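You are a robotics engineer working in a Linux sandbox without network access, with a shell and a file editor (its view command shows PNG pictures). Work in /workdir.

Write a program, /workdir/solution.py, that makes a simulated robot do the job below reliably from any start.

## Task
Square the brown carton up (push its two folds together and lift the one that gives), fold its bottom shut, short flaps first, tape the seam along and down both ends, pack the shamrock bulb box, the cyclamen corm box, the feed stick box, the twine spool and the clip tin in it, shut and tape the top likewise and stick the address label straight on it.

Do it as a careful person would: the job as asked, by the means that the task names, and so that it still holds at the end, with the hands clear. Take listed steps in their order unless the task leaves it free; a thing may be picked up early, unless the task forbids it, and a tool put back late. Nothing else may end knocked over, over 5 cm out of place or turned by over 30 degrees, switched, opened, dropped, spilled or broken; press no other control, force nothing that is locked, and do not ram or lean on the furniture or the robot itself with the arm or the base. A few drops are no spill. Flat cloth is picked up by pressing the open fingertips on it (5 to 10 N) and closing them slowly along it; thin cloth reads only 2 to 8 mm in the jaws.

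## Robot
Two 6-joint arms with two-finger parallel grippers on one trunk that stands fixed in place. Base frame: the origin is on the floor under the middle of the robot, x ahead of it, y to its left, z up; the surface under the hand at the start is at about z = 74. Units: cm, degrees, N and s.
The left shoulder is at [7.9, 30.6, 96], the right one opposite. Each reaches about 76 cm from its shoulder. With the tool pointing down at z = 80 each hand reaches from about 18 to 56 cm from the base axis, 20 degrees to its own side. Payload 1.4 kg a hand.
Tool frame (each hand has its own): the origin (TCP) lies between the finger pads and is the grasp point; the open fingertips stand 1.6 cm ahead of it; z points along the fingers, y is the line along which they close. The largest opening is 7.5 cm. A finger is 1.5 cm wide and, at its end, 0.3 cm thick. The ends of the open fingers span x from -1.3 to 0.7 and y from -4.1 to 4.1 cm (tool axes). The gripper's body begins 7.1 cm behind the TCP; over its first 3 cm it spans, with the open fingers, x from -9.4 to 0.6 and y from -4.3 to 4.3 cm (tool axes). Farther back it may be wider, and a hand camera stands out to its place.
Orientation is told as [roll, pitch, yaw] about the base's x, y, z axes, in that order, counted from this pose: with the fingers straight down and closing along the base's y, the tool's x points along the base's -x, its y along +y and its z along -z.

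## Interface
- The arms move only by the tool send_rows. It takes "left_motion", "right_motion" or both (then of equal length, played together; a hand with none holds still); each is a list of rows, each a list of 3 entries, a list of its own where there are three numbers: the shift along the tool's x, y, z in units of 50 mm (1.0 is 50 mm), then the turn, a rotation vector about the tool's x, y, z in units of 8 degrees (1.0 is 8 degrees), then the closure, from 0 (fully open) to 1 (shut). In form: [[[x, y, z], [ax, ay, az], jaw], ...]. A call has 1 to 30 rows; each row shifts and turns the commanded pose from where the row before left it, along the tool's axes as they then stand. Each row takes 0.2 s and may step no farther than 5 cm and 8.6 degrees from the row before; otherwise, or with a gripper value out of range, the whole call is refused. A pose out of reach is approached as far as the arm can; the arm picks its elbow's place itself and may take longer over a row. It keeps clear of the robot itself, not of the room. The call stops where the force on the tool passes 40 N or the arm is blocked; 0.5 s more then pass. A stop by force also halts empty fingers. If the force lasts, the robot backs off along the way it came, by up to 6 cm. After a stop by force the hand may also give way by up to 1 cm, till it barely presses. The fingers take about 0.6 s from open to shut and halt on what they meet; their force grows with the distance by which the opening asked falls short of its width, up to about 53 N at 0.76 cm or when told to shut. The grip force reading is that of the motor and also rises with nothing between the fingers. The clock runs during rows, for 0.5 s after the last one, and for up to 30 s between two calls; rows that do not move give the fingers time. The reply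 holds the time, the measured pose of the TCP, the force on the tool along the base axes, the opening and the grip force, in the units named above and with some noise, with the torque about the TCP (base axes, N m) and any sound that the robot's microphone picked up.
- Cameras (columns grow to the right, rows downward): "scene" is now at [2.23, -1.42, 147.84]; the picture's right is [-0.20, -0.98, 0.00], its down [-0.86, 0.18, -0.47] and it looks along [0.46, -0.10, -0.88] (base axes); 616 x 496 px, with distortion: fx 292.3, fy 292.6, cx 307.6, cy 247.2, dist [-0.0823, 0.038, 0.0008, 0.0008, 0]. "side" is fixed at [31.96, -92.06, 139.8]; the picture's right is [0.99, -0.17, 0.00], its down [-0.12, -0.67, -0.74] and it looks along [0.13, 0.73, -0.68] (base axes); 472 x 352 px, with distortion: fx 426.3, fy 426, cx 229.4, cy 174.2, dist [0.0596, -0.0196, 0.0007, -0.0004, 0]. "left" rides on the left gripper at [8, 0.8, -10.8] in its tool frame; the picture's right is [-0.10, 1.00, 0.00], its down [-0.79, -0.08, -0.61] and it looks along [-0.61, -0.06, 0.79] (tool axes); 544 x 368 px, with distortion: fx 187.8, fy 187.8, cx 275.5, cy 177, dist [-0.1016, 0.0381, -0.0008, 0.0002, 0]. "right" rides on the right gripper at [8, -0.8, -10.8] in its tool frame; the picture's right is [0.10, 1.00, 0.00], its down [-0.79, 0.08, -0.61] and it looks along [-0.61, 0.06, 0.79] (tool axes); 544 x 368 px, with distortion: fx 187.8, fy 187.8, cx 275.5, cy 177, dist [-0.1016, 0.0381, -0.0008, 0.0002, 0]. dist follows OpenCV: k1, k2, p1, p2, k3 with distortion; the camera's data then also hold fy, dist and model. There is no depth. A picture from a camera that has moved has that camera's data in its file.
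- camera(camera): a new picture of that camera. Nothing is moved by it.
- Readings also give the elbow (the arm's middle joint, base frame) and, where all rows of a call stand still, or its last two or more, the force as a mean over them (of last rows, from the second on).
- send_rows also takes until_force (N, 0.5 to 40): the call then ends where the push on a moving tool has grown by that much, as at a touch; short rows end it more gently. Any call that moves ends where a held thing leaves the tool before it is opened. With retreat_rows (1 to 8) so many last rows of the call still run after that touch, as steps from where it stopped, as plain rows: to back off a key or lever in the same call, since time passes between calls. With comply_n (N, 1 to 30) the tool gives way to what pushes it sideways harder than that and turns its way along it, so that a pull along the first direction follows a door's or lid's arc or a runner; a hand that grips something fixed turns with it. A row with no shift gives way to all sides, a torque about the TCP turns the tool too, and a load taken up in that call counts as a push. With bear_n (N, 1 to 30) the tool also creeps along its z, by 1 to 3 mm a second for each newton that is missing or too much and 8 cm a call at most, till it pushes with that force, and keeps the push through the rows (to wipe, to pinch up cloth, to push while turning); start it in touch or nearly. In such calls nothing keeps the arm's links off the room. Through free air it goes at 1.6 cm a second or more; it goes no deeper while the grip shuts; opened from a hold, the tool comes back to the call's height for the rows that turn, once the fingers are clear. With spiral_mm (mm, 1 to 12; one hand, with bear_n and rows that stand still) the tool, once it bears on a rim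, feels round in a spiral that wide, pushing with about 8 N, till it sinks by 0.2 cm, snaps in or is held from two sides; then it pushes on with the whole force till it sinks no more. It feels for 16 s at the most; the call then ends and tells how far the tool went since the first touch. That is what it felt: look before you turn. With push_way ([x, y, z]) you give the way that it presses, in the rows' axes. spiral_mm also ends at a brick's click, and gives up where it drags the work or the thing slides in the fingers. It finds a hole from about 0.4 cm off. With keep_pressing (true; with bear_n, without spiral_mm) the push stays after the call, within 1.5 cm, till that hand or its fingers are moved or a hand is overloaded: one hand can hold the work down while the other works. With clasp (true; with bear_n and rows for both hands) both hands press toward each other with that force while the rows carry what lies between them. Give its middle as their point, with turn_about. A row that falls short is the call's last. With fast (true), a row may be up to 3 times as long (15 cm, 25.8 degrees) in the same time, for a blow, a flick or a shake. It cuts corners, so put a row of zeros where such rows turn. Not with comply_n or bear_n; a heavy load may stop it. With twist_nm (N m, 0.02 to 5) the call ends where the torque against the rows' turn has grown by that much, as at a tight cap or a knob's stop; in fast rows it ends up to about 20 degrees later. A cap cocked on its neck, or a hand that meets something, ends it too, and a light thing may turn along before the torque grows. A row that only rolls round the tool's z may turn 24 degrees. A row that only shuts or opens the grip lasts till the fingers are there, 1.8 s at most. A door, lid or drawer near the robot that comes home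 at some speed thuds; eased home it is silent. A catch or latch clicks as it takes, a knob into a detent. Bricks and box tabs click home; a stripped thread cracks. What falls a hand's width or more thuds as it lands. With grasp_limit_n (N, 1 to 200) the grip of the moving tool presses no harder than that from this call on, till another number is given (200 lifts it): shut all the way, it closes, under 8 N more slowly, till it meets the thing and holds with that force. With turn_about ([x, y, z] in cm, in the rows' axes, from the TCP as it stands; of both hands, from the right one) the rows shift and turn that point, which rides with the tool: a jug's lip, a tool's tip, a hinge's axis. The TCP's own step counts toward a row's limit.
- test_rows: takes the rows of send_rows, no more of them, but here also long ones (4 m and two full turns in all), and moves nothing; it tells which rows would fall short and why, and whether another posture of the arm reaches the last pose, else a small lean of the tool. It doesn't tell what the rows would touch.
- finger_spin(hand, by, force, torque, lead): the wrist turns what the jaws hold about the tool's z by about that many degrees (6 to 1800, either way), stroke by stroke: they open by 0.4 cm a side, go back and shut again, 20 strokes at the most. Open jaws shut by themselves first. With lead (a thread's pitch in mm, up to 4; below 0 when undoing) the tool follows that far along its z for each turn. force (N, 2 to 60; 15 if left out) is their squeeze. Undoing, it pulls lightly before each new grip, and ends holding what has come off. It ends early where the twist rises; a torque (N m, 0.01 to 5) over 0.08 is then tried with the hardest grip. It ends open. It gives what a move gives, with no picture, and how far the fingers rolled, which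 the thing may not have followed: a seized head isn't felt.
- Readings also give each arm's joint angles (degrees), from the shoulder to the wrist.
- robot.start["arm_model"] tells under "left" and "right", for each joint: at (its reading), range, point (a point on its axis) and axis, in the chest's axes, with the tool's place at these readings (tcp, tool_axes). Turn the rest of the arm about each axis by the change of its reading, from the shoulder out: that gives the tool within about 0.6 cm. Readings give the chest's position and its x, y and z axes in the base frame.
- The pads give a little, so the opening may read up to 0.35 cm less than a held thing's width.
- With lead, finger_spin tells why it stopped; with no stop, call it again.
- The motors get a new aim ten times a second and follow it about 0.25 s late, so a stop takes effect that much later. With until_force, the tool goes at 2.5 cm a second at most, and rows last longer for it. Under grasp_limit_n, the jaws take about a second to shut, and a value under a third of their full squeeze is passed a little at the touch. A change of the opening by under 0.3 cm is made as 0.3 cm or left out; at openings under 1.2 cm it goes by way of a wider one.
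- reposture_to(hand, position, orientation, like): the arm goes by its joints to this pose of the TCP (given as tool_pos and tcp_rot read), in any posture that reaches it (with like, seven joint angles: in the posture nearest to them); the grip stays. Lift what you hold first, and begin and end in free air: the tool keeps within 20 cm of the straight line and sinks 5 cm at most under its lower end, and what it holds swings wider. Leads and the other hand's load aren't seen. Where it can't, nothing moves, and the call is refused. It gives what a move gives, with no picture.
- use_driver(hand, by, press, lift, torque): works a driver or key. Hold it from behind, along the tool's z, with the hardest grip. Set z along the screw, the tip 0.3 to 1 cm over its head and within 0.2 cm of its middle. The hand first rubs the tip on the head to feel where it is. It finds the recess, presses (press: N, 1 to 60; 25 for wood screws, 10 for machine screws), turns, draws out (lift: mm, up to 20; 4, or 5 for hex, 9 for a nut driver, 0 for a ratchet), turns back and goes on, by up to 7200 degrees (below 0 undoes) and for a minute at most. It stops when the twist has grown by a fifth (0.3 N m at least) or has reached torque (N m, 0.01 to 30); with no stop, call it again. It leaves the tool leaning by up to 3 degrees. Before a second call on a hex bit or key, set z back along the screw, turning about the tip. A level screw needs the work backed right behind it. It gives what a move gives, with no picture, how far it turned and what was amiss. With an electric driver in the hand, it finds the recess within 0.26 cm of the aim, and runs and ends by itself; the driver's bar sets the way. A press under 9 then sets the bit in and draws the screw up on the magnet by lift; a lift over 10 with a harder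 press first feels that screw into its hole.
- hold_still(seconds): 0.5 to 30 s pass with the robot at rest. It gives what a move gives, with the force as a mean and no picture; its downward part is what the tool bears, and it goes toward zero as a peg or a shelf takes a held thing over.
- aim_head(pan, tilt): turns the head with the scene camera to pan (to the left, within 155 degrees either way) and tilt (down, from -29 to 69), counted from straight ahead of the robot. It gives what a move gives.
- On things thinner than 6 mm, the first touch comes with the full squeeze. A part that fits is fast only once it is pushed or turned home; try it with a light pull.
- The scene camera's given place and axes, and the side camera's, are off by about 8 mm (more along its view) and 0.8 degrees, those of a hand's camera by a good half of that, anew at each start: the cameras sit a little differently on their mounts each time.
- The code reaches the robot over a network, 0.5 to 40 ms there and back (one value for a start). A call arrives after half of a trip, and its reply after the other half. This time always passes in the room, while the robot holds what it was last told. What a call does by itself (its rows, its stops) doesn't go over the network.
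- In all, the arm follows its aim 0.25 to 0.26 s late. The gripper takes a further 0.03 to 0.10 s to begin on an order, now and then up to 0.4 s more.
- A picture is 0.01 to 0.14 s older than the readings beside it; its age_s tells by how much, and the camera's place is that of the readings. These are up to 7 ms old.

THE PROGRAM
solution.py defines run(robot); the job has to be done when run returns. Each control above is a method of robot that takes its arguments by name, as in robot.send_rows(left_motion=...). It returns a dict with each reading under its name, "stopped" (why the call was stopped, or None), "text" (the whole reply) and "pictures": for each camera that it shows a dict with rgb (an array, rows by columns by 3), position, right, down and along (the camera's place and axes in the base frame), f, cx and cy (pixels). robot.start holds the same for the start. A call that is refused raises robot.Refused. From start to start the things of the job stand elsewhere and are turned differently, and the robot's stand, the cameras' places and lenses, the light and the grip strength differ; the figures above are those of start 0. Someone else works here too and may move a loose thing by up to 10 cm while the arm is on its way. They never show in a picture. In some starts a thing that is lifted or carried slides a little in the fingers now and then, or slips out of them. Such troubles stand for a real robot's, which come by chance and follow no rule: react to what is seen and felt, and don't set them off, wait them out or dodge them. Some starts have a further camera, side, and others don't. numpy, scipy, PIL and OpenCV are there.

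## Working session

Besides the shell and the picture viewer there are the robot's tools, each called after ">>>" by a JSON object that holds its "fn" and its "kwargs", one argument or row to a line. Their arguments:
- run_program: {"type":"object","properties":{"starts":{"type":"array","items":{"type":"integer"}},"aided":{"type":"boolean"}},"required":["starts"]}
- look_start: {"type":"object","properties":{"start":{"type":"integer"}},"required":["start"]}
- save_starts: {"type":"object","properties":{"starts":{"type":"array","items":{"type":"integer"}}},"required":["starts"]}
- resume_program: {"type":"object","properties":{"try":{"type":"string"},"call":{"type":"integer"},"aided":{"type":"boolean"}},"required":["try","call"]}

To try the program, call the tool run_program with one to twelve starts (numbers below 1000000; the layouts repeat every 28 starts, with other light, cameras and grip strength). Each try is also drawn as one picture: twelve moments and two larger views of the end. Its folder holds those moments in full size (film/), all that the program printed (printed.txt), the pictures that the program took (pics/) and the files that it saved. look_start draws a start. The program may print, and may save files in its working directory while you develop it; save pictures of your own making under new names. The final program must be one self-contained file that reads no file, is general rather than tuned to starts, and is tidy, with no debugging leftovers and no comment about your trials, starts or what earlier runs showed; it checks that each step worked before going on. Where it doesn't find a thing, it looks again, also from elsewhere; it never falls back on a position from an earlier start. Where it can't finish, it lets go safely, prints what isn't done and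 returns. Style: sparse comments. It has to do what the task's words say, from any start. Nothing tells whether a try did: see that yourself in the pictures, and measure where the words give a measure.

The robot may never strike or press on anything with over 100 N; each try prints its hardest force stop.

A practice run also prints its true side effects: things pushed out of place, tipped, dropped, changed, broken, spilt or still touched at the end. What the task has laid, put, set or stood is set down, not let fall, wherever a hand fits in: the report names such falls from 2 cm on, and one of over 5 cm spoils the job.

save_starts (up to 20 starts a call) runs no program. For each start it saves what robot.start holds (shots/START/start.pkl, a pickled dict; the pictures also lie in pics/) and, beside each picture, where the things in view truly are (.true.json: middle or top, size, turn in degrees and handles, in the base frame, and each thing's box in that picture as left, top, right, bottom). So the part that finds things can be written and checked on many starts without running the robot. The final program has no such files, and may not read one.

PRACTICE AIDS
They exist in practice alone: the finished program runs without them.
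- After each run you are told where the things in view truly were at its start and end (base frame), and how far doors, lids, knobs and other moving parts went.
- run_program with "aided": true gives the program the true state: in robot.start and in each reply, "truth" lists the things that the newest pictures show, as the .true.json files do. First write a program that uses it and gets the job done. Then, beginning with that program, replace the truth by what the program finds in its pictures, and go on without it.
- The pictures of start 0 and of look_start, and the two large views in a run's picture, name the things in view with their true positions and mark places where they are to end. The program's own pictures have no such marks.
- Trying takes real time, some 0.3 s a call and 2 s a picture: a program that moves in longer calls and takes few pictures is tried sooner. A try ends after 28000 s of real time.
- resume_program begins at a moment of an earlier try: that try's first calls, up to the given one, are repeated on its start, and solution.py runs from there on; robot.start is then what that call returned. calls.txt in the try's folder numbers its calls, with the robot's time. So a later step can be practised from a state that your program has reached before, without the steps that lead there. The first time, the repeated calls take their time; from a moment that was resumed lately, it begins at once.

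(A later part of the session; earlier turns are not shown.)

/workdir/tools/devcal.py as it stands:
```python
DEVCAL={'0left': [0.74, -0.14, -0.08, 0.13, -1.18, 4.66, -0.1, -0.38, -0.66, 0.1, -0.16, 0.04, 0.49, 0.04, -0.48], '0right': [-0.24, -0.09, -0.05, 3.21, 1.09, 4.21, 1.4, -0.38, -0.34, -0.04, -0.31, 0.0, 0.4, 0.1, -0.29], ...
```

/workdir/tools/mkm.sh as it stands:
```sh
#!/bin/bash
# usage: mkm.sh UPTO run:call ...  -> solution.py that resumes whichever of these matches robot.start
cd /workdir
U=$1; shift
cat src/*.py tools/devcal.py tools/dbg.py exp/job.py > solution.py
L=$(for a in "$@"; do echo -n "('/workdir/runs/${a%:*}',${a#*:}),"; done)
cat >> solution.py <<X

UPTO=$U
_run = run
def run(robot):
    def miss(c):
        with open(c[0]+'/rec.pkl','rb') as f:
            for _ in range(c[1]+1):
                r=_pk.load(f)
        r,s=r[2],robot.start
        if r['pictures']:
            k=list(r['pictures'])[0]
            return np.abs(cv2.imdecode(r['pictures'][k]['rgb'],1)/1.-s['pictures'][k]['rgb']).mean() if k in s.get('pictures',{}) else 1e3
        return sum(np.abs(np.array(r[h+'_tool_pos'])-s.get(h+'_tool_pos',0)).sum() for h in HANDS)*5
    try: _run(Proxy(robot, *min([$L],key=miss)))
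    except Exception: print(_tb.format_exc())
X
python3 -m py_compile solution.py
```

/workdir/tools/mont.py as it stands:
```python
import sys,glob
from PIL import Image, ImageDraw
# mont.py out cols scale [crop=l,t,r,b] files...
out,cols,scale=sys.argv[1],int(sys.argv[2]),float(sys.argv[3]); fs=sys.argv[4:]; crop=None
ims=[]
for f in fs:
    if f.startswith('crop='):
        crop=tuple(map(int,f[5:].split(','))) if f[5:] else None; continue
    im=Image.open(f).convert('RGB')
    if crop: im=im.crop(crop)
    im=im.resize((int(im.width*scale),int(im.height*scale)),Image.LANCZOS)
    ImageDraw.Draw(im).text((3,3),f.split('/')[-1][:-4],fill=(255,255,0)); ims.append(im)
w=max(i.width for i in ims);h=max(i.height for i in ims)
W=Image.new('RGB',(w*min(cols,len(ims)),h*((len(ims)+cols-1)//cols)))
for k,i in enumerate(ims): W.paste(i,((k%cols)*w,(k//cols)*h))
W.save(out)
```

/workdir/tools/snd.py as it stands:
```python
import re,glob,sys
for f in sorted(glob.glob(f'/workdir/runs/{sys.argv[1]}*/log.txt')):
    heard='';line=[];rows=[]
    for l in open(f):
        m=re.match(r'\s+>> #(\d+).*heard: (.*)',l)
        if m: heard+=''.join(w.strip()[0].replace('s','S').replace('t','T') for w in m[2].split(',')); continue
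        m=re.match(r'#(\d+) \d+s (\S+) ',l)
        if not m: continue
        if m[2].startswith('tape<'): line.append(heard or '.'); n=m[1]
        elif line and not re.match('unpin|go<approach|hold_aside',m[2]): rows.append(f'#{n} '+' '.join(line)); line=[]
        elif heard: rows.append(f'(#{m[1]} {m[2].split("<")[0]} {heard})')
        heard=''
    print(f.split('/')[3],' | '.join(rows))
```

```bash
cd /workdir && python3 tools/mont.py v/a.png 4 1.6 crop=220,170,470,400 $(for r in runs/116_*; do ls $r/pics/*scene.png | tail -1; done) && ls runs/116_start28 runs/116_start28/film
```

```text
runs/116_start28:
calls.txt
film
film.png
log.txt
pics
printed.txt
rec.pkl
solution.py
state0.pkl
state107.pkl
state145.pkl
state163.pkl
state238.pkl
state298.pkl
state389.pkl
state406.pkl
state46.pkl
state480.pkl
state494.pkl

runs/116_start28/film:
00_0s.png
01_102s.png
02_262s.png
03_387s.png
04_579s.png
05_691s.png
06_914s.png
07_1002s.png
08_1037s.png
09_1089s.png
10_1202s.png
11_1286s.png
```

View /workdir/v/a.png

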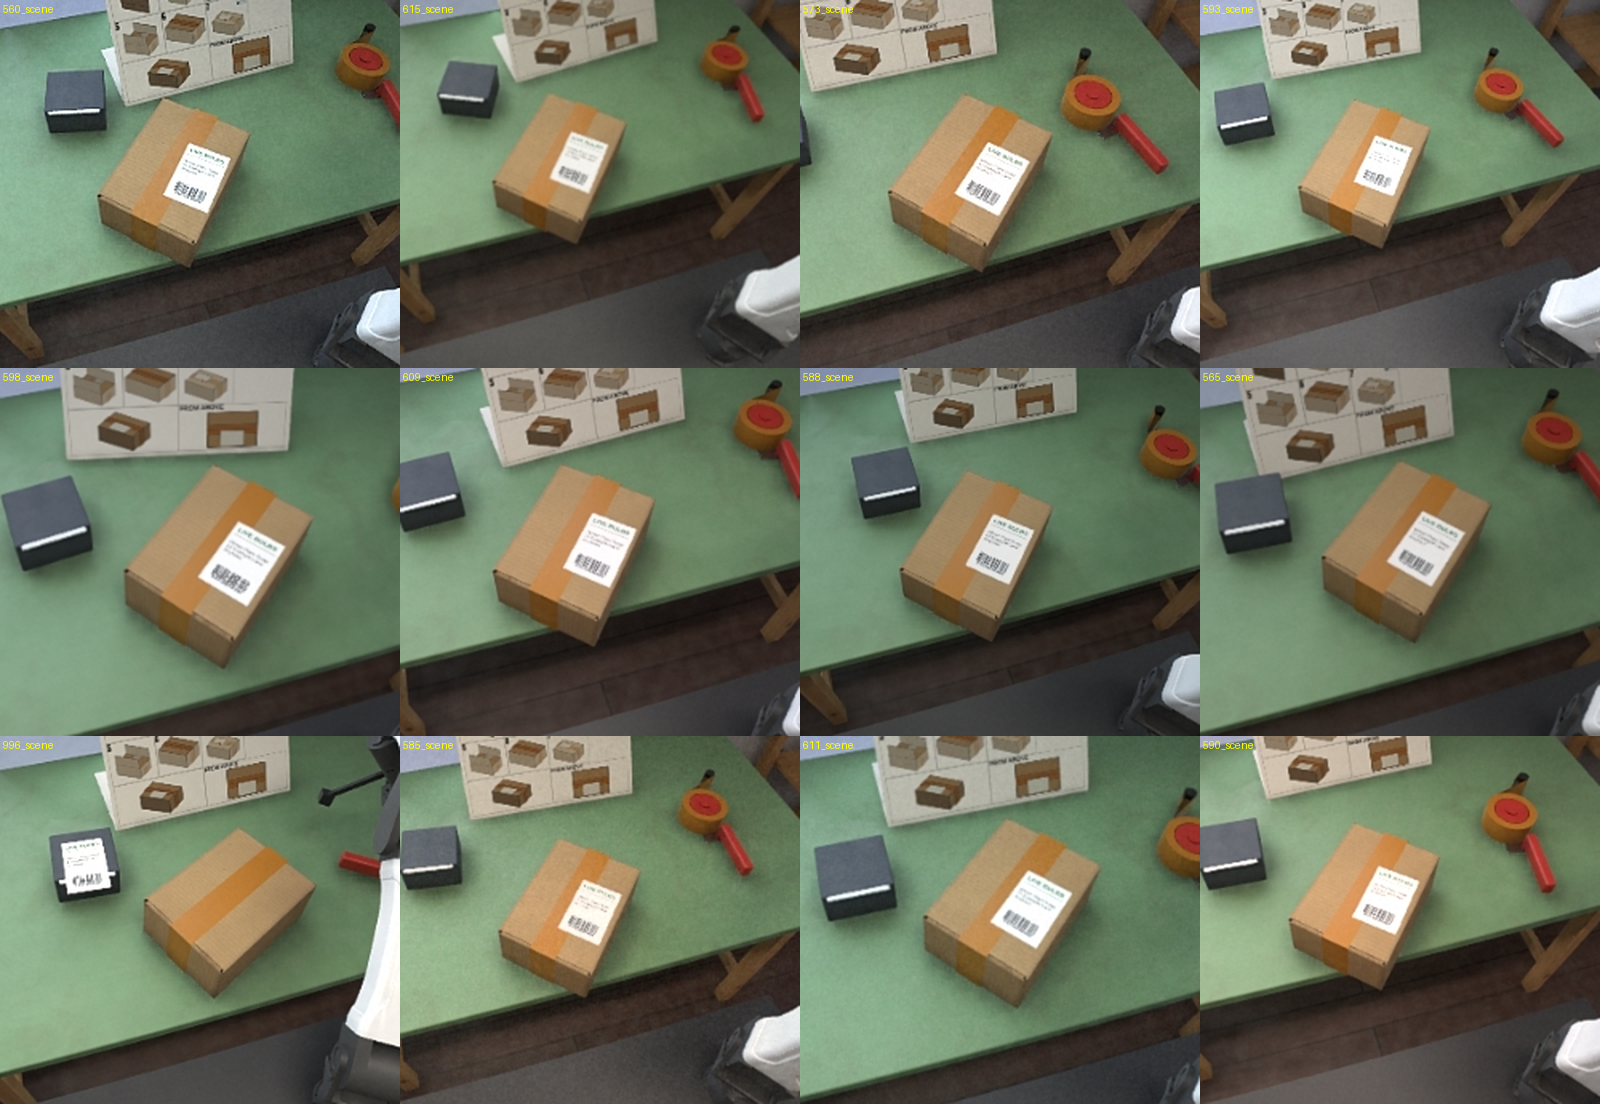

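```bash
cd /workdir; python3 tools/snd.py 116 | sed 's/tape_//g' | cut -c1-420
```

```text
116_start28 (#215 up rr) | (#218 along rrrr) | (#224 along rrrrrr) | (#227 down rr) | (#228 down S) | (#457 up rSr) | (#458 up r) | (#459 up r) | (#460 along rrr) | (#466 along rrrrrr) | (#469 down rr) | (#470 down S)
116_start30 (#221 up rr) | (#224 along rrr) | (#230 along rrrrrr) | (#233 down rr) | (#234 down S) | (#508 up rSr) | (#509 up rr) | (#511 along rrr) | (#517 along rrrrrr) | (#520 down rrSr) | (#521 down S)
116_start33 (#209 up rr) | (#212 along rrr) | (#218 along rrrrrr) | (#220 down r) | (#221 down r) | (#222 down S) | (#469 up rSrr) | (#470 up r) | (#472 along rrr) | (#478 along rrrrrr) | (#481 down rrSr) | (#482 down S)
116_start35 (#211 up rr) | (#213 up r) | (#214 along rrr) | (#220 along rrrrrr) | (#223 down rr) | (#224 down S) | (#472 up rSr) | (#473 up r) | (#475 along rrr) | (#479 hold_aside r) | (#481 along rrrrrr) | (#484 down rrSr) | (#485 down S)
116_start38 (#237 up rr) | (#240 along rrr) | (#246 along rrrrrr) | (#249 down rr) | (#250 down S) | (#463 up rSrr) | (#465 up r) | (#466 along rrr) | (#472 along rrrrrr) | (#474 down r) | (#475 down rSr) | (#476 down S)
116_start40 (#212 up rr) | (#215 along rrr) | (#221 along rrrrrr) | (#224 down rr) | (#225 down S) | (#500 up rSr) | (#501 up r) | (#503 along rrr) | (#509 along rrrrrr) | (#512 down rrSr) | (#513 down S)
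116_start41 (#225 up r) | (#226 up r) | (#228 along rrr) | (#229 unpin r) | (#234 along rrrrrr) | (#237 down rr) | (#238 down S) | (#480 up rSr) | (#481 up r) | (#483 along rrr) | (#489 along rrrrrr) | (#492 down rrSr) | (#493 down S)
116_start45 (#199 up rr) | (#202 along rrr) | (#208 along rrrrrr) | (#211 down rr) | (#212 down S) | (#459 up r) | (#460 up Srr) | (#463 along rrr) | (#469 along rrrrrr) | (#472 down rrSr) | (#473 down S)
116_start48 (#263 up rr) | (#265 up r) | (#266 along rrr) | (#272 along rrrrrrr) | (#275 down rr) | (#276 down S) | (#486 up rSr) | (#487 up r) | (#489 along rrr) | (#492 hold_aside r) | (#495 along rrrrrr) | (#498 down rrSr) | (#499 down S)
116_start49 (#229 up rr) | (#231 up r) | (#232 along rrr) | (#238 along rrrrrr) | (#241 down rr) | (#242 down S) | (#478 up rSrr) | (#481 along rrr) | (#487 along rrrrrr) | (#490 down rrSr) | (#491 down S)
116_start50 (#213 up rr) | (#214 up r) | (#216 along rrr) | (#222 along rrrrrr) | (#225 down rr) | (#226 down S) | (#502 up rSr) | (#503 up r) | (#505 along rrr) | (#511 along rrrrrr) | (#514 down rrSr) | (#515 down S)
116_start55 (#210 up rr) | (#213 along rrr) | (#219 along rrrrrr) | (#222 down rr) | (#223 down S) | (#483 up rSrr) | (#484 up r) | (#486 along rrr) | (#492 along rrrrrr) | (#495 down rrSr) | (#496 down S)
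```

View /workdir/runs/116_start45/film.png

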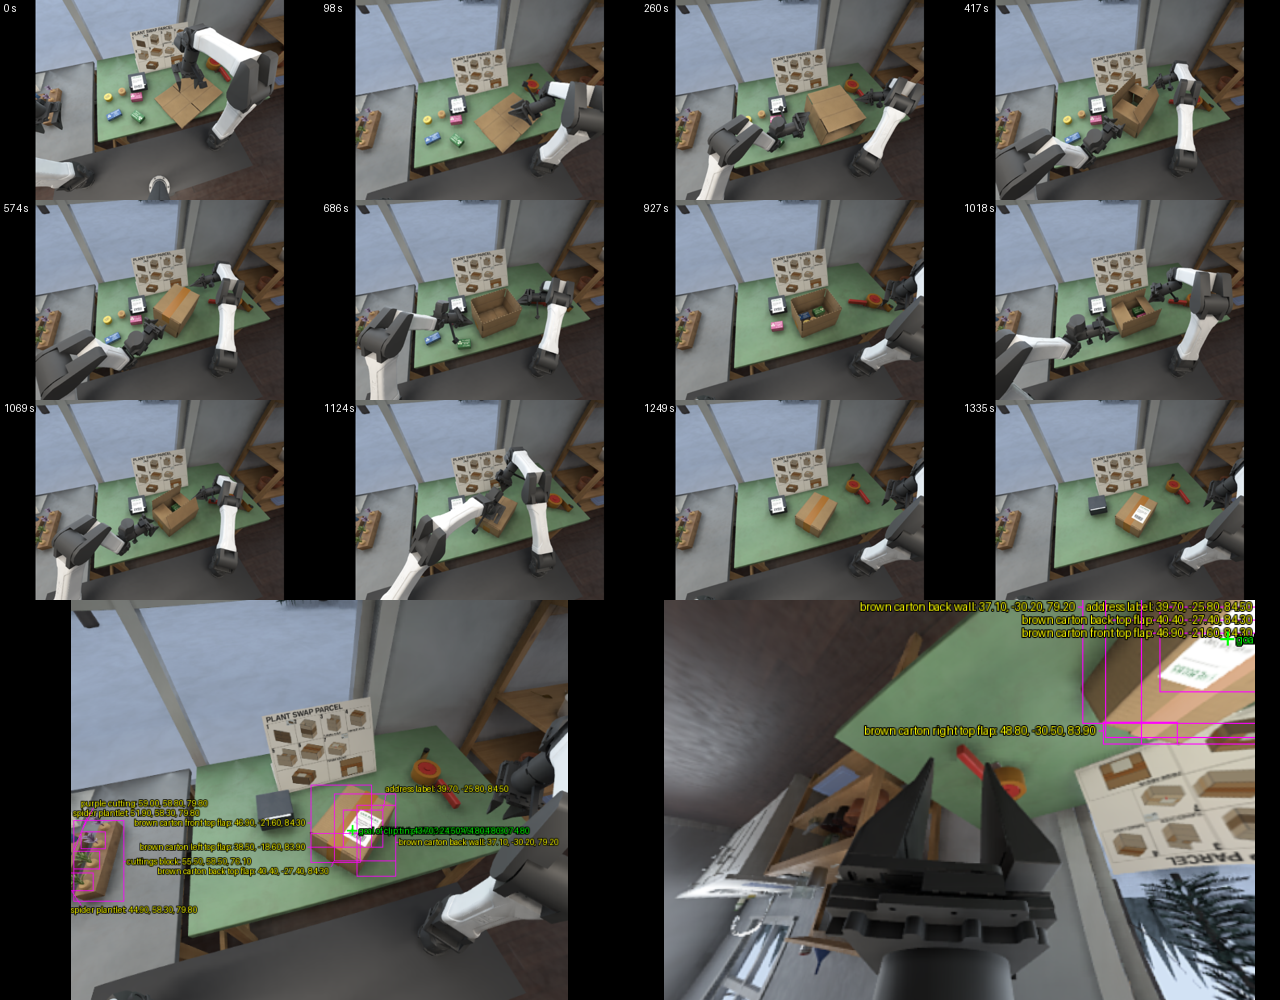

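```bash
cd /workdir && ls runs/116_start48/state*.pkl runs/116_start41/state*.pkl | tr '\n' ' '; grep "STEP 9" runs/116_start41/log.txt runs/116_start30/log.txt; tools/mkm.sh 99 116_start48:509 116_start41:$(grep "STEP 9" runs/116_start41/log.txt | sed 's/.*at call \([0-9]*\).*/\1/') && echo built
```

```text
runs/116_start41/state0.pkl runs/116_start41/state117.pkl runs/116_start41/state154.pkl runs/116_start41/state172.pkl runs/116_start41/state248.pkl runs/116_start41/state297.pkl runs/116_start41/state409.pkl runs/116_start41/state429.pkl runs/116_start41/state47.pkl runs/116_start41/state503.pkl runs/116_start41/state518.pkl runs/116_start48/state0.pkl runs/116_start48/state155.pkl runs/116_start48/state192.pkl runs/116_start48/state210.pkl runs/116_start48/state286.pkl runs/116_start48/state336.pkl runs/116_start48/state416.pkl runs/116_start48/state435.pkl runs/116_start48/state46.pkl runs/116_start48/state509.pkl runs/116_start41/log.txt:=== STEP 9 putting the tape gun back at call 503 clock 1290 cpu 69
runs/116_start30/log.txt:=== STEP 9 putting the tape gun back at call 531 clock 1326 cpu 66
built
```

>>> {"fn": "resume_program", "kwargs": {
  "try": "116_start48",
  "call": 509,
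  "aided": true
}}

```text
start 48: the program ran to its end; ended at 1428 s after 42 calls; force stops 0; side effects: none; picture: runs/117_start48/film.png
truly, at the start (base frame, cm): brown carton middle [43.8, -32.2, 74.2], turned -67.0 degrees; shamrock bulb box middle [29.1, -13.1, 76.0], turned 96.0 degrees; brown carton inside top [39.7, -33.9, 82.8], turned -67.0 degrees; cyclamen corm box middle [38.2, -8.5, 76.0], turned 27.0 degrees; feed stick box middle [48.0, 12.9, 75.2], turned 5.0 degrees; twine spool middle [40.4, 5.5, 75.9], turned -137.0 degrees; clip tin middle [69.2, 1.3, 75.5], turned 109.0 degrees; address label middle [54.7, -6.9, 81.5], turned -94.0 degrees; brown carton left bottom flap middle [34.1, -32.5, 74.9], turned to 0.0 degrees (shut 90.0, open 0.0); spider plantlet middle [44.9, 53.3, 79.8], turned 90.0 degrees; brown carton left wall middle [42.4, -29.0, 74.9], turned to 2.0 degrees (shut 90.0, open 0.0); brown carton front bottom flap middle [35.1, -35.9, 74.2], turned to 0.0 degrees (shut 90.0, open 0.0); spider plantlet middle [51.9, 53.3, 79.8], turned 90.0 degrees; brown carton left top flap middle [50.7, -25.5, 74.9], turned to 0.0 degrees (shut 90.0, open 0.0); brown carton front top flap middle [52.4, -28.5, 74.2], turned to 0.0 degrees (shut 90.0, open 0.0); blue vial middle [46.5, 64.0, 78.1], turned 90.0 degrees
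truly, at the end (base frame, cm): brown carton middle [48.3, -25.6, 79.2], turned -63.0 degrees; shamrock bulb box middle [46.6, -32.9, 76.7], turned -62.0 degrees; brown carton inside top [40.5, -29.5, 74.8], turned -63.0 degrees; cyclamen corm box middle [40.9, -35.9, 76.7], turned 118.0 degrees; feed stick box middle [41.1, -22.0, 75.9], turned 118.0 degrees; twine spool middle [35.5, -24.9, 76.6], turned -20.0 degrees; clip tin middle [38.3, -29.4, 75.8], turned 85.0 degrees; address label middle [36.7, -30.1, 84.5], turned -152.0 degrees; spider plantlet middle [44.9, 53.3, 79.8], turned 90.0 degrees; brown carton back top flap middle [36.6, -31.4, 84.3], turned to 90.2 degrees (shut 90.0, open 0.0); brown carton back wall middle [32.8, -33.4, 79.2], turned to 90.0 degrees (shut 90.0, open 0.0); brown carton right top flap middle [44.1, -36.5, 83.9], turned to 90.0 degrees (shut 90.0, open 0.0); spider plantlet middle [51.9, 53.3, 79.8], turned 90.0 degrees; blue vial middle [46.5, 64.0, 78.1], turned 90.0 degrees; brown carton front top flap middle [44.4, -27.5, 84.3], turned to 90.2 degrees (shut 90.0, open 0.0); brown carton back bottom flap middle [36.6, -31.4, 74.2], turned to 90.0 degrees (shut 90.0, open 0.0)
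truly, parts that move: brown carton left bottom flap turns from 90 (shut) to 0 (open) degrees: 0 at the start, 0 to 127.6 on the way, 89.7 at the end; brown carton left wall turns from 90 (shut) to 0 (open) degrees: 2 at the start, 2 to 135 on the way, 90 at the end; brown carton front bottom flap turns from 90 (shut) to 0 (open) degrees: 0 at the start, -0.6 to 90.3 on the way, 90 at the end; brown carton left top flap turns from 90 (shut) to 0 (open) degrees: 0 at the start, 0 to 124.9 on the way, 90 at the end; brown carton front top flap turns from 90 (shut) to 0 (open) degrees: 0 at the start, -0.2 to 90.3 on the way, 90.2 at the end; brown carton back bottom flap turns from 90 (shut) to 0 (open) degrees: 0 at the start, 0 to 90.3 on the way, 90 at the end; brown carton back wall turns from 90 (shut) to 0 (open) degrees: 178 at the start, 45 to 178 on the way, 90 at the end; brown carton back top flap turns from 90 (shut) to 0 (open) degrees: 0 at the start, -2.7 to 90.3 on the way, 90.2 at the end
```

```bash
cd /workdir && sed -n '/=== STEP 10/,$p' runs/117_start48/log.txt | cut -c1-170; cat src/a_kin.py src/c_shape.py src/e_things.py
```

```text
=== STEP 10 putting the tape gun back at call 539 clock 1399 cpu 4
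#540 1405s go<take_gun | r p[ 41.7 -63.2  86.6] e[-0.1 -0.1  0.2] a0 F[-8.  3. -0.] o5.59
#541 SEE gun by right: [  38.5  -71.  -123.9] TRUE [38.9, -70.7, 76.9] y-124.0 t0
#542 1407s take_gun<move_gun | r p[ 41.  -65.   77.5] e[ 0.3 -0.3  0.5] a1 F[-1.  2.  1.] o5.59
#543 1408s take_gun<move_gun | r p[ 40.9 -64.9  77.5] e[ 0.2 -0.2  0.5] a1 F[-3.  2.  1.] o2.19
#544 1410s take_gun<move_gun | r p[ 40.6 -64.8  81.6] e[-0.1 -0.1 -0.4] a1 F[-0. -0. -6.] o2.19
#545 1417s go<lay_gun | r p[ 40.  -74.7  81.4] e[ 0.2 -0.2  0.4] a1 F[ 3. -8. -5.] o2.19
#546 1418s lay_gun<move_gun | r p[ 40.1 -74.8  77.9] e[ 0.3 -0.3  0.9] a1 F[-3.  9. -1.] o2.19
#547 1419s lay_gun<move_gun | r p[ 40.  -75.   77.8] e[ 0.2 -0.4  0.8] a1 F[ 1. -0.  2.] o2.19
#548 1420s lay_gun<move_gun | r p[ 39.9 -74.7  77.4] e[ 0.2 -0.1  0.4] a1 F[-0.  1.  0.] o5.59
#549 1421s lay_gun<move_gun | r p[ 38.4 -74.7  85.8] e[ 0.1  0.1 -0.6] a1 F[-1.  2. -2.] o5.59
#550 SEE gun by right: [ 46.4 -72.4  10.1] TRUE [46.5, -71.8, 76.9] y10.0 t0
#551 1428s go<rest | r p[ 24.1 -52.2 103. ] e[ 0.1 -0.2  0. ] a1 F[ 0. -2.  1.] o5.59
=== DONE at call 551 clock 1428
import re
from contextlib import suppress
from functools import cached_property, lru_cache, partial
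from itertools import product

import numpy as np
import cv2
from scipy.optimize import least_squares
from scipy.spatial.distance import cdist
from scipy.spatial.transform import Rotation

HANDS = ("left", "right")
X, Y, Z = np.eye(3)
DOWN = np.diag([-1.0, 1.0, -1.0])


def vec(*a):
    return np.array(a, float)


def unit(v):
    v = np.asarray(v, float)
    return v / np.linalg.norm(v)


def turn(axis, degrees):
    return Rotation.from_rotvec(unit(axis) * np.radians(degrees)).as_matrix()


def rpy(roll, pitch, yaw):
    return Rotation.from_euler("xyz", [roll, pitch, yaw], degrees=True).as_matrix() @ DOWN


def to_rpy(R):
    return Rotation.from_matrix(R @ DOWN).as_euler("xyz", degrees=True)


def rotvec(R):
    return np.degrees(Rotation.from_matrix(R).as_rotvec())


def from_rotvec(v):
    return Rotation.from_rotvec(np.radians(v)).as_matrix()


def aim(z, x):
    """Tool axes with the fingers along z and the camera's side toward x."""
    z = unit(z)
    x = unit(np.asarray(x, float) - z * np.dot(x, z))
    return np.column_stack([x, cross(z, x), z])


def cross(a, b):
    return np.array([a[1] * b[2] - a[2] * b[1], a[2] * b[0] - a[0] * b[2], a[0] * b[1] - a[1] * b[0]])


def sin(degrees):
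    return np.sin(np.radians(degrees))


def cos(degrees):
    return np.cos(np.radians(degrees))


def heading(degrees):
    return vec(cos(degrees), sin(degrees), 0)


def bearing(v):
    return np.degrees(np.arctan2(v[1], v[0]))


def wrap(a, period=360.0):
    return (a + period / 2) % period - period / 2


# Arm: base yaw, three parallel pitch joints, a side bend and a roll.
UPPER, FORE, FORE_BEND, WRIST, HAND, HAND_SIDE = 26.4, 25.22, 13.76, 7.4, 16.65, 4.42
LIMITS = np.array([[-148, 173], [-88, 118], [2, 175], [-88, 88], [-88, 88], [-118, 118]], float)


def shoulder(hand):
    return vec(6, 30 if hand == "left" else -30, 96)


def solve_arm(hand, p, R):
    """Joint angles, their least margin to a limit (degrees) and the elbow and wrist places."""
    w = p - R @ vec(HAND_SIDE, 0, HAND) - shoulder(hand)
    q1 = np.arctan2(w[1], w[0])
    u, n = vec(np.cos(q1), np.sin(q1), 0), vec(-np.sin(q1), np.cos(q1), 0)
    z = R[:, 2]
    pitch = np.arctan2(z @ u, z[2]) % (2 * np.pi)
    q5 = np.arcsin(np.clip(z @ n, -1, 1))
    x0 = u * np.cos(pitch) - Z * np.sin(pitch)
    q6 = np.arctan2(R[:, 0] @ cross(z, x0), R[:, 0] @ x0)
    r, h = w @ u - WRIST * np.sin(pitch) - 2.0, w[2] - WRIST * np.cos(pitch)
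    d = np.hypot(r, h)
    c = (d * d - UPPER**2 - FORE**2) / (2 * UPPER * FORE)
    bend = np.arccos(np.clip(c, -1, 1))
    q2 = np.arctan2(r, h) - np.arctan2(FORE * np.sin(bend), UPPER + FORE * np.cos(bend))
    q = np.degrees([q1, q2, bend, 0, q5, q6])
    q[2] += FORE_BEND
    q[3] = wrap(np.degrees(pitch) - q[1] - q[2])
    low, high = q - LIMITS[:, 0], LIMITS[:, 1] - q
    low[0] = high[0] = 140 - abs(q[0])
    low[2] = np.degrees(bend) - 10 if c < 1 else -10 - 100 * (c - 1)
    elbow = shoulder(hand) + u * (2 + UPPER * np.sin(q2)) + Z * UPPER * np.cos(q2)
    return q, min(low.min(), high.min()), elbow, shoulder(hand) + u * (r + 2) + Z * h


def margin(hand, p, R):
    return solve_arm(hand, np.asarray(p, float), R)[1]


def chain(hand, q):
    """Points on the joint axes, the axes, and the tool's pose."""
    q = np.radians(q)
    u, n = vec(np.cos(q[0]), np.sin(q[0]), 0), vec(-np.sin(q[0]), np.cos(q[0]), 0)
    pitch = q[1] + q[2] + q[3]
    upper, fore, wrist = (u * np.sin(a) + Z * np.cos(a) for a in (q[1], q[1] + q[2] - np.radians(FORE_BEND), pitch))
    points = shoulder(hand) + np.cumsum([0 * u, 2 * u, UPPER * upper, FORE * fore, WRIST * wrist, 0 * u], 0)
    x0 = u * np.cos(pitch) - Z * np.sin(pitch)
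    z = wrist * np.cos(q[4]) + n * np.sin(q[4])
    y0 = n * np.cos(q[4]) - wrist * np.sin(q[4])
    x, y = x0 * np.cos(q[5]) + y0 * np.sin(q[5]), y0 * np.cos(q[5]) - x0 * np.sin(q[5])
    return points, np.array([Z, n, n, n, -x0, z]), points[4] + HAND_SIDE * x + HAND * z, np.column_stack([x, y, z])


def joint_torques(hand, q, point, force):
    points, axes, _, _ = chain(hand, q)
    return (np.cross(point - points, force) * axes).sum(1) / 100


def reachable(hand, p, R, point=np.zeros(3)):
    """The pose itself or, beyond the joints' range, the nearest one that keeps the tool's point in place."""
    q, spare = solve_arm(hand, p, R)[:2]
    if spare >= 5:
        return p, R
    low, high = LIMITS[:, 0] + vec(15, 5.5, 27.5, 5.5, 5.5, 5.5), LIMITS[:, 1] - 5.5

    def miss(q):
        at, axes = chain(hand, q)[2:]
        return np.r_[8 * (at + axes @ point - p - R @ point), rotvec(R.T @ axes)]
    return chain(hand, least_squares(miss, np.clip(q, low + 0.1, high - 0.1), bounds=(low, high), xtol=1e-4).x)[2:]


def edge_points(corners, closed=False, step=1.0):
    corners = np.array(list(corners) + [corners[0]] * closed, float)
    return np.vstack([np.linspace(a, b, int(np.linalg.norm(b - a) / step) + 2) for a, b in zip(corners, corners[1:])])


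@lru_cache(64)
def hand_points(opening):
    """Points on the fingers, and on the rest of the hand, in the tool's frame."""
    fingers, body = [], []
    for side in (-1, 1):
        for inner in (0, 1):
            outline = [(0.7, 2.8, -6), (0.7, 2.8, -4.7), (0.7, 0.3, 1.6), (-0.6, 0.3, 1.6), (-3, 1.2, -1.2), (-6.5, 2.4, -4), (-9.4, 2.8, -5.3)]
            fingers.append(edge_points([(x, side * (opening / 2 + y * (1 - inner)), z) for x, y, z in outline], True))
    for z in (-6, -8.4):
        body.append(edge_points([(0.6, 4.5, z), (-9.4, 4.5, z), (-9.4, -4.5, z), (0.6, -4.5, z)], True, 1.5))
    ring = np.radians(np.arange(0, 360, 45))
    for z in (-10.5, -13, -16, -19):
        body.append(np.column_stack([2.9 * np.cos(ring) - HAND_SIDE, 2.9 * np.sin(ring), z + 0 * ring]))
    body.append(edge_points([(-1.5, 0, -12.2), (8, 0, -12.2)]))
    for y in (-1.9, 1.9):
        body.append([(7.3, y, -12), (8.9, y, -10.4), (10.5, y, -12), (8.9, y, -13.6)])
    return np.vstack(fingers), np.vstack(body)


def arm_balls(hand, q, tool=np.zeros((0, 3))):
    """Middles and radii of balls that cover the arm from the shoulder to the wrist, followed by the tool's points."""
    points, axes, p, R = chain(hand, q)
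    along = (points[3] - points[2]) / FORE
    crook = points[2] + along * 4.5 + cross(along, axes[2]) * 4.8
    arm = [np.linspace(points[1], points[2], 5), np.linspace(crook, points[3], 6), points[4], points[4] + axes[4] * 5.3]
    return np.vstack([*arm, tool @ R.T + p]), np.r_[4.5, 4.5, 4.5, 4.5, 5.5, 5.3, 4.2, 3.7, 3.5, 3.5, 4, 3.3, 3.7, np.zeros(len(tool))]


class Box:
    def __init__(self, middle, axes, size, name=""):
        self.middle, self.axes, self.half, self.name = np.array(middle, float), axes, np.array(size, float) / 2, name

    def distance(self, points):
        d = np.abs((points - self.middle) @ self.axes) - self.half
        return np.linalg.norm(np.maximum(d, 0), axis=-1) + np.minimum(d.max(-1), 0)

    def corners(self):
        signs = np.array([(i, j, k) for i in (-1, 1) for j in (-1, 1) for k in (-1, 1)])
        return self.middle + (signs * self.half) @ self.axes.T


TABLE = 74.0
LONG, WIDE, CARD, FLAP = 24.35, 17.35, 0.35, 8.6
RIM = (5.1, 4.7)
BOTTOM_UP, LYING, UPRIGHT = -1, 0, 1


class Carton:
    """Axes: along the seam, across it, and from bottom to top. Walls 0 and 2 are the long ones; end 0 is the bottom."""

    def __init__(self, middle, axes, shear=90.0, flaps=None):
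        self.middle, self.axes, self.shear = np.array(middle, float), axes, shear
        self.flaps = np.zeros((2, 4)) if flaps is None else np.array(flaps, float)

    def but(self, **changes):
        return Carton(**dict(vars(self), **changes))

    def wall(self, i):
        """Middle, direction, outward normal and length."""
        a, b, h = self.axes.T
        side, sign = a * cos(self.shear) - b * sin(self.shear), 1 if i < 2 else -1
        if i % 2:
            return self.middle + sign * a * LONG / 2, side, sign * cross(h, side), WIDE
        return self.middle - sign * side * WIDE / 2, a, sign * b, LONG

    def flap(self, end, i, angle=None):
        """Hinge middle, hinge direction, direction toward the free edge and outward normal."""
        middle, along, out, _ = self.wall(i)
        up, angle = self.axes[:, 2] * (2 * end - 1), self.flaps[end, i] if angle is None else angle
        return middle + up * RIM[i % 2], along, up * cos(angle) - out * sin(angle), out * cos(angle) + up * sin(angle)

    def panels(self, without=()):
        boxes = []
        for i in range(4):
            middle, along, out, length = self.wall(i)
            boxes.append(Box(middle, np.column_stack([along, self.axes[:, 2], out]), (length + CARD, 2 * RIM[i % 2], CARD)))
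            for end in (0, 1):
                if (end, i) not in without:
                    hinge, along, way, out = self.flap(end, i)
                    boxes.append(Box(hinge + way * FLAP / 2, np.column_stack([along, way, out]), (length - CARD, FLAP, CARD)))
        return boxes

    def corners(self):
        return np.vstack([b.corners() for b in self.panels()])

    def on_table(self, lift=0.0):
        return self.but(middle=self.middle + Z * (TABLE + lift - self.corners()[:, 2].min()))

    def folded(self, angles):
        flaps = self.flaps.copy()
        flaps[self.upper, list(angles)] = list(angles.values())
        return self.but(flaps=flaps)

    def frame(self):
        """Level directions to the right along the seam and away from the robot, and the middle of the shut upper face."""
        ex = unit(self.axes[:, 0] * vec(1, 1, 0))
        return ex, cross(Z, ex), self.middle + Z * (RIM[0] + CARD / 2)

    def sides(self):
        """The near and the far long wall."""
        return (0, 2) if self.axes[:, 1] @ self.frame()[1] < 0 else (2, 0)

    @property
    def upper(self):
        return int(self.axes[2, 2] > 0)

    @property
    def limp(self):
        """The tube can shear until the short flaps are folded."""
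        return not self.flaps.any()

    @property
    def stance(self):
        return round(self.axes[2, 2])

    def rolled(self, angle):
        return self.but(axes=self.axes @ turn(X, angle)).on_table()

    def at(self, place, way):
        return self.but(middle=vec(*place[:2], self.middle[2]), axes=turn(Z, way - bearing(self.axes[:, 0])) @ self.axes)


def moved(a, b):
    return np.linalg.norm(a.middle - b.middle) + 0.2 * np.linalg.norm(rotvec(a.axes.T @ b.axes)) + 0.15 * abs(a.shear - b.shear)


def lying_carton(foot, ex, shear):
    """foot: the middle of the wall that lies on the table."""
    middle = vec(*foot[:2], TABLE + CARD / 2) + (ex * cos(shear) + Z * sin(shear)) * WIDE / 2
    return Carton(middle, np.column_stack([ex, -Z, cross(Z, ex)]), shear)


class Item:
    def __init__(self, name, middle, yaw, size):
        self.name, self.middle, self.yaw, self.size = name, np.array(middle, float), yaw, np.array(size, float)
        self.round = size[0] == size[1]

    def at(self, place, yaw, floor=TABLE):
        return Item(self.name, vec(*place[:2], floor + self.size[2] / 2), yaw, self.size)

    def box(self):
        return Box(self.middle, turn(Z, self.yaw), self.size)

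    def rim(self):
        if self.round:
            return self.middle + np.array([heading(a) for a in range(0, 360, 30)]) * self.size[0] / 2
        return edge_points(self.box().corners()[[0, 2, 6, 4]] + Z * self.size[2] / 2, True, 1.5)

    def yaws(self):
        return self.yaw + np.arange(0, 360, 20 if self.round else 180)

    def grip(self, yaw, lean, bank=0.0):
        """The fingers lean toward the yaw, and bank sideways."""
        way = heading(yaw)
        R = turn(way, bank) @ aim(way * sin(lean) - Z * cos(lean), -way)
        height = max(self.size[2] / 2 - 0.9, 2.1 - self.size[2] / 2)
        return self.middle + Z * height - way * (0.4 if self.round else 1.1) * sin(lean) / sin(33), R
```

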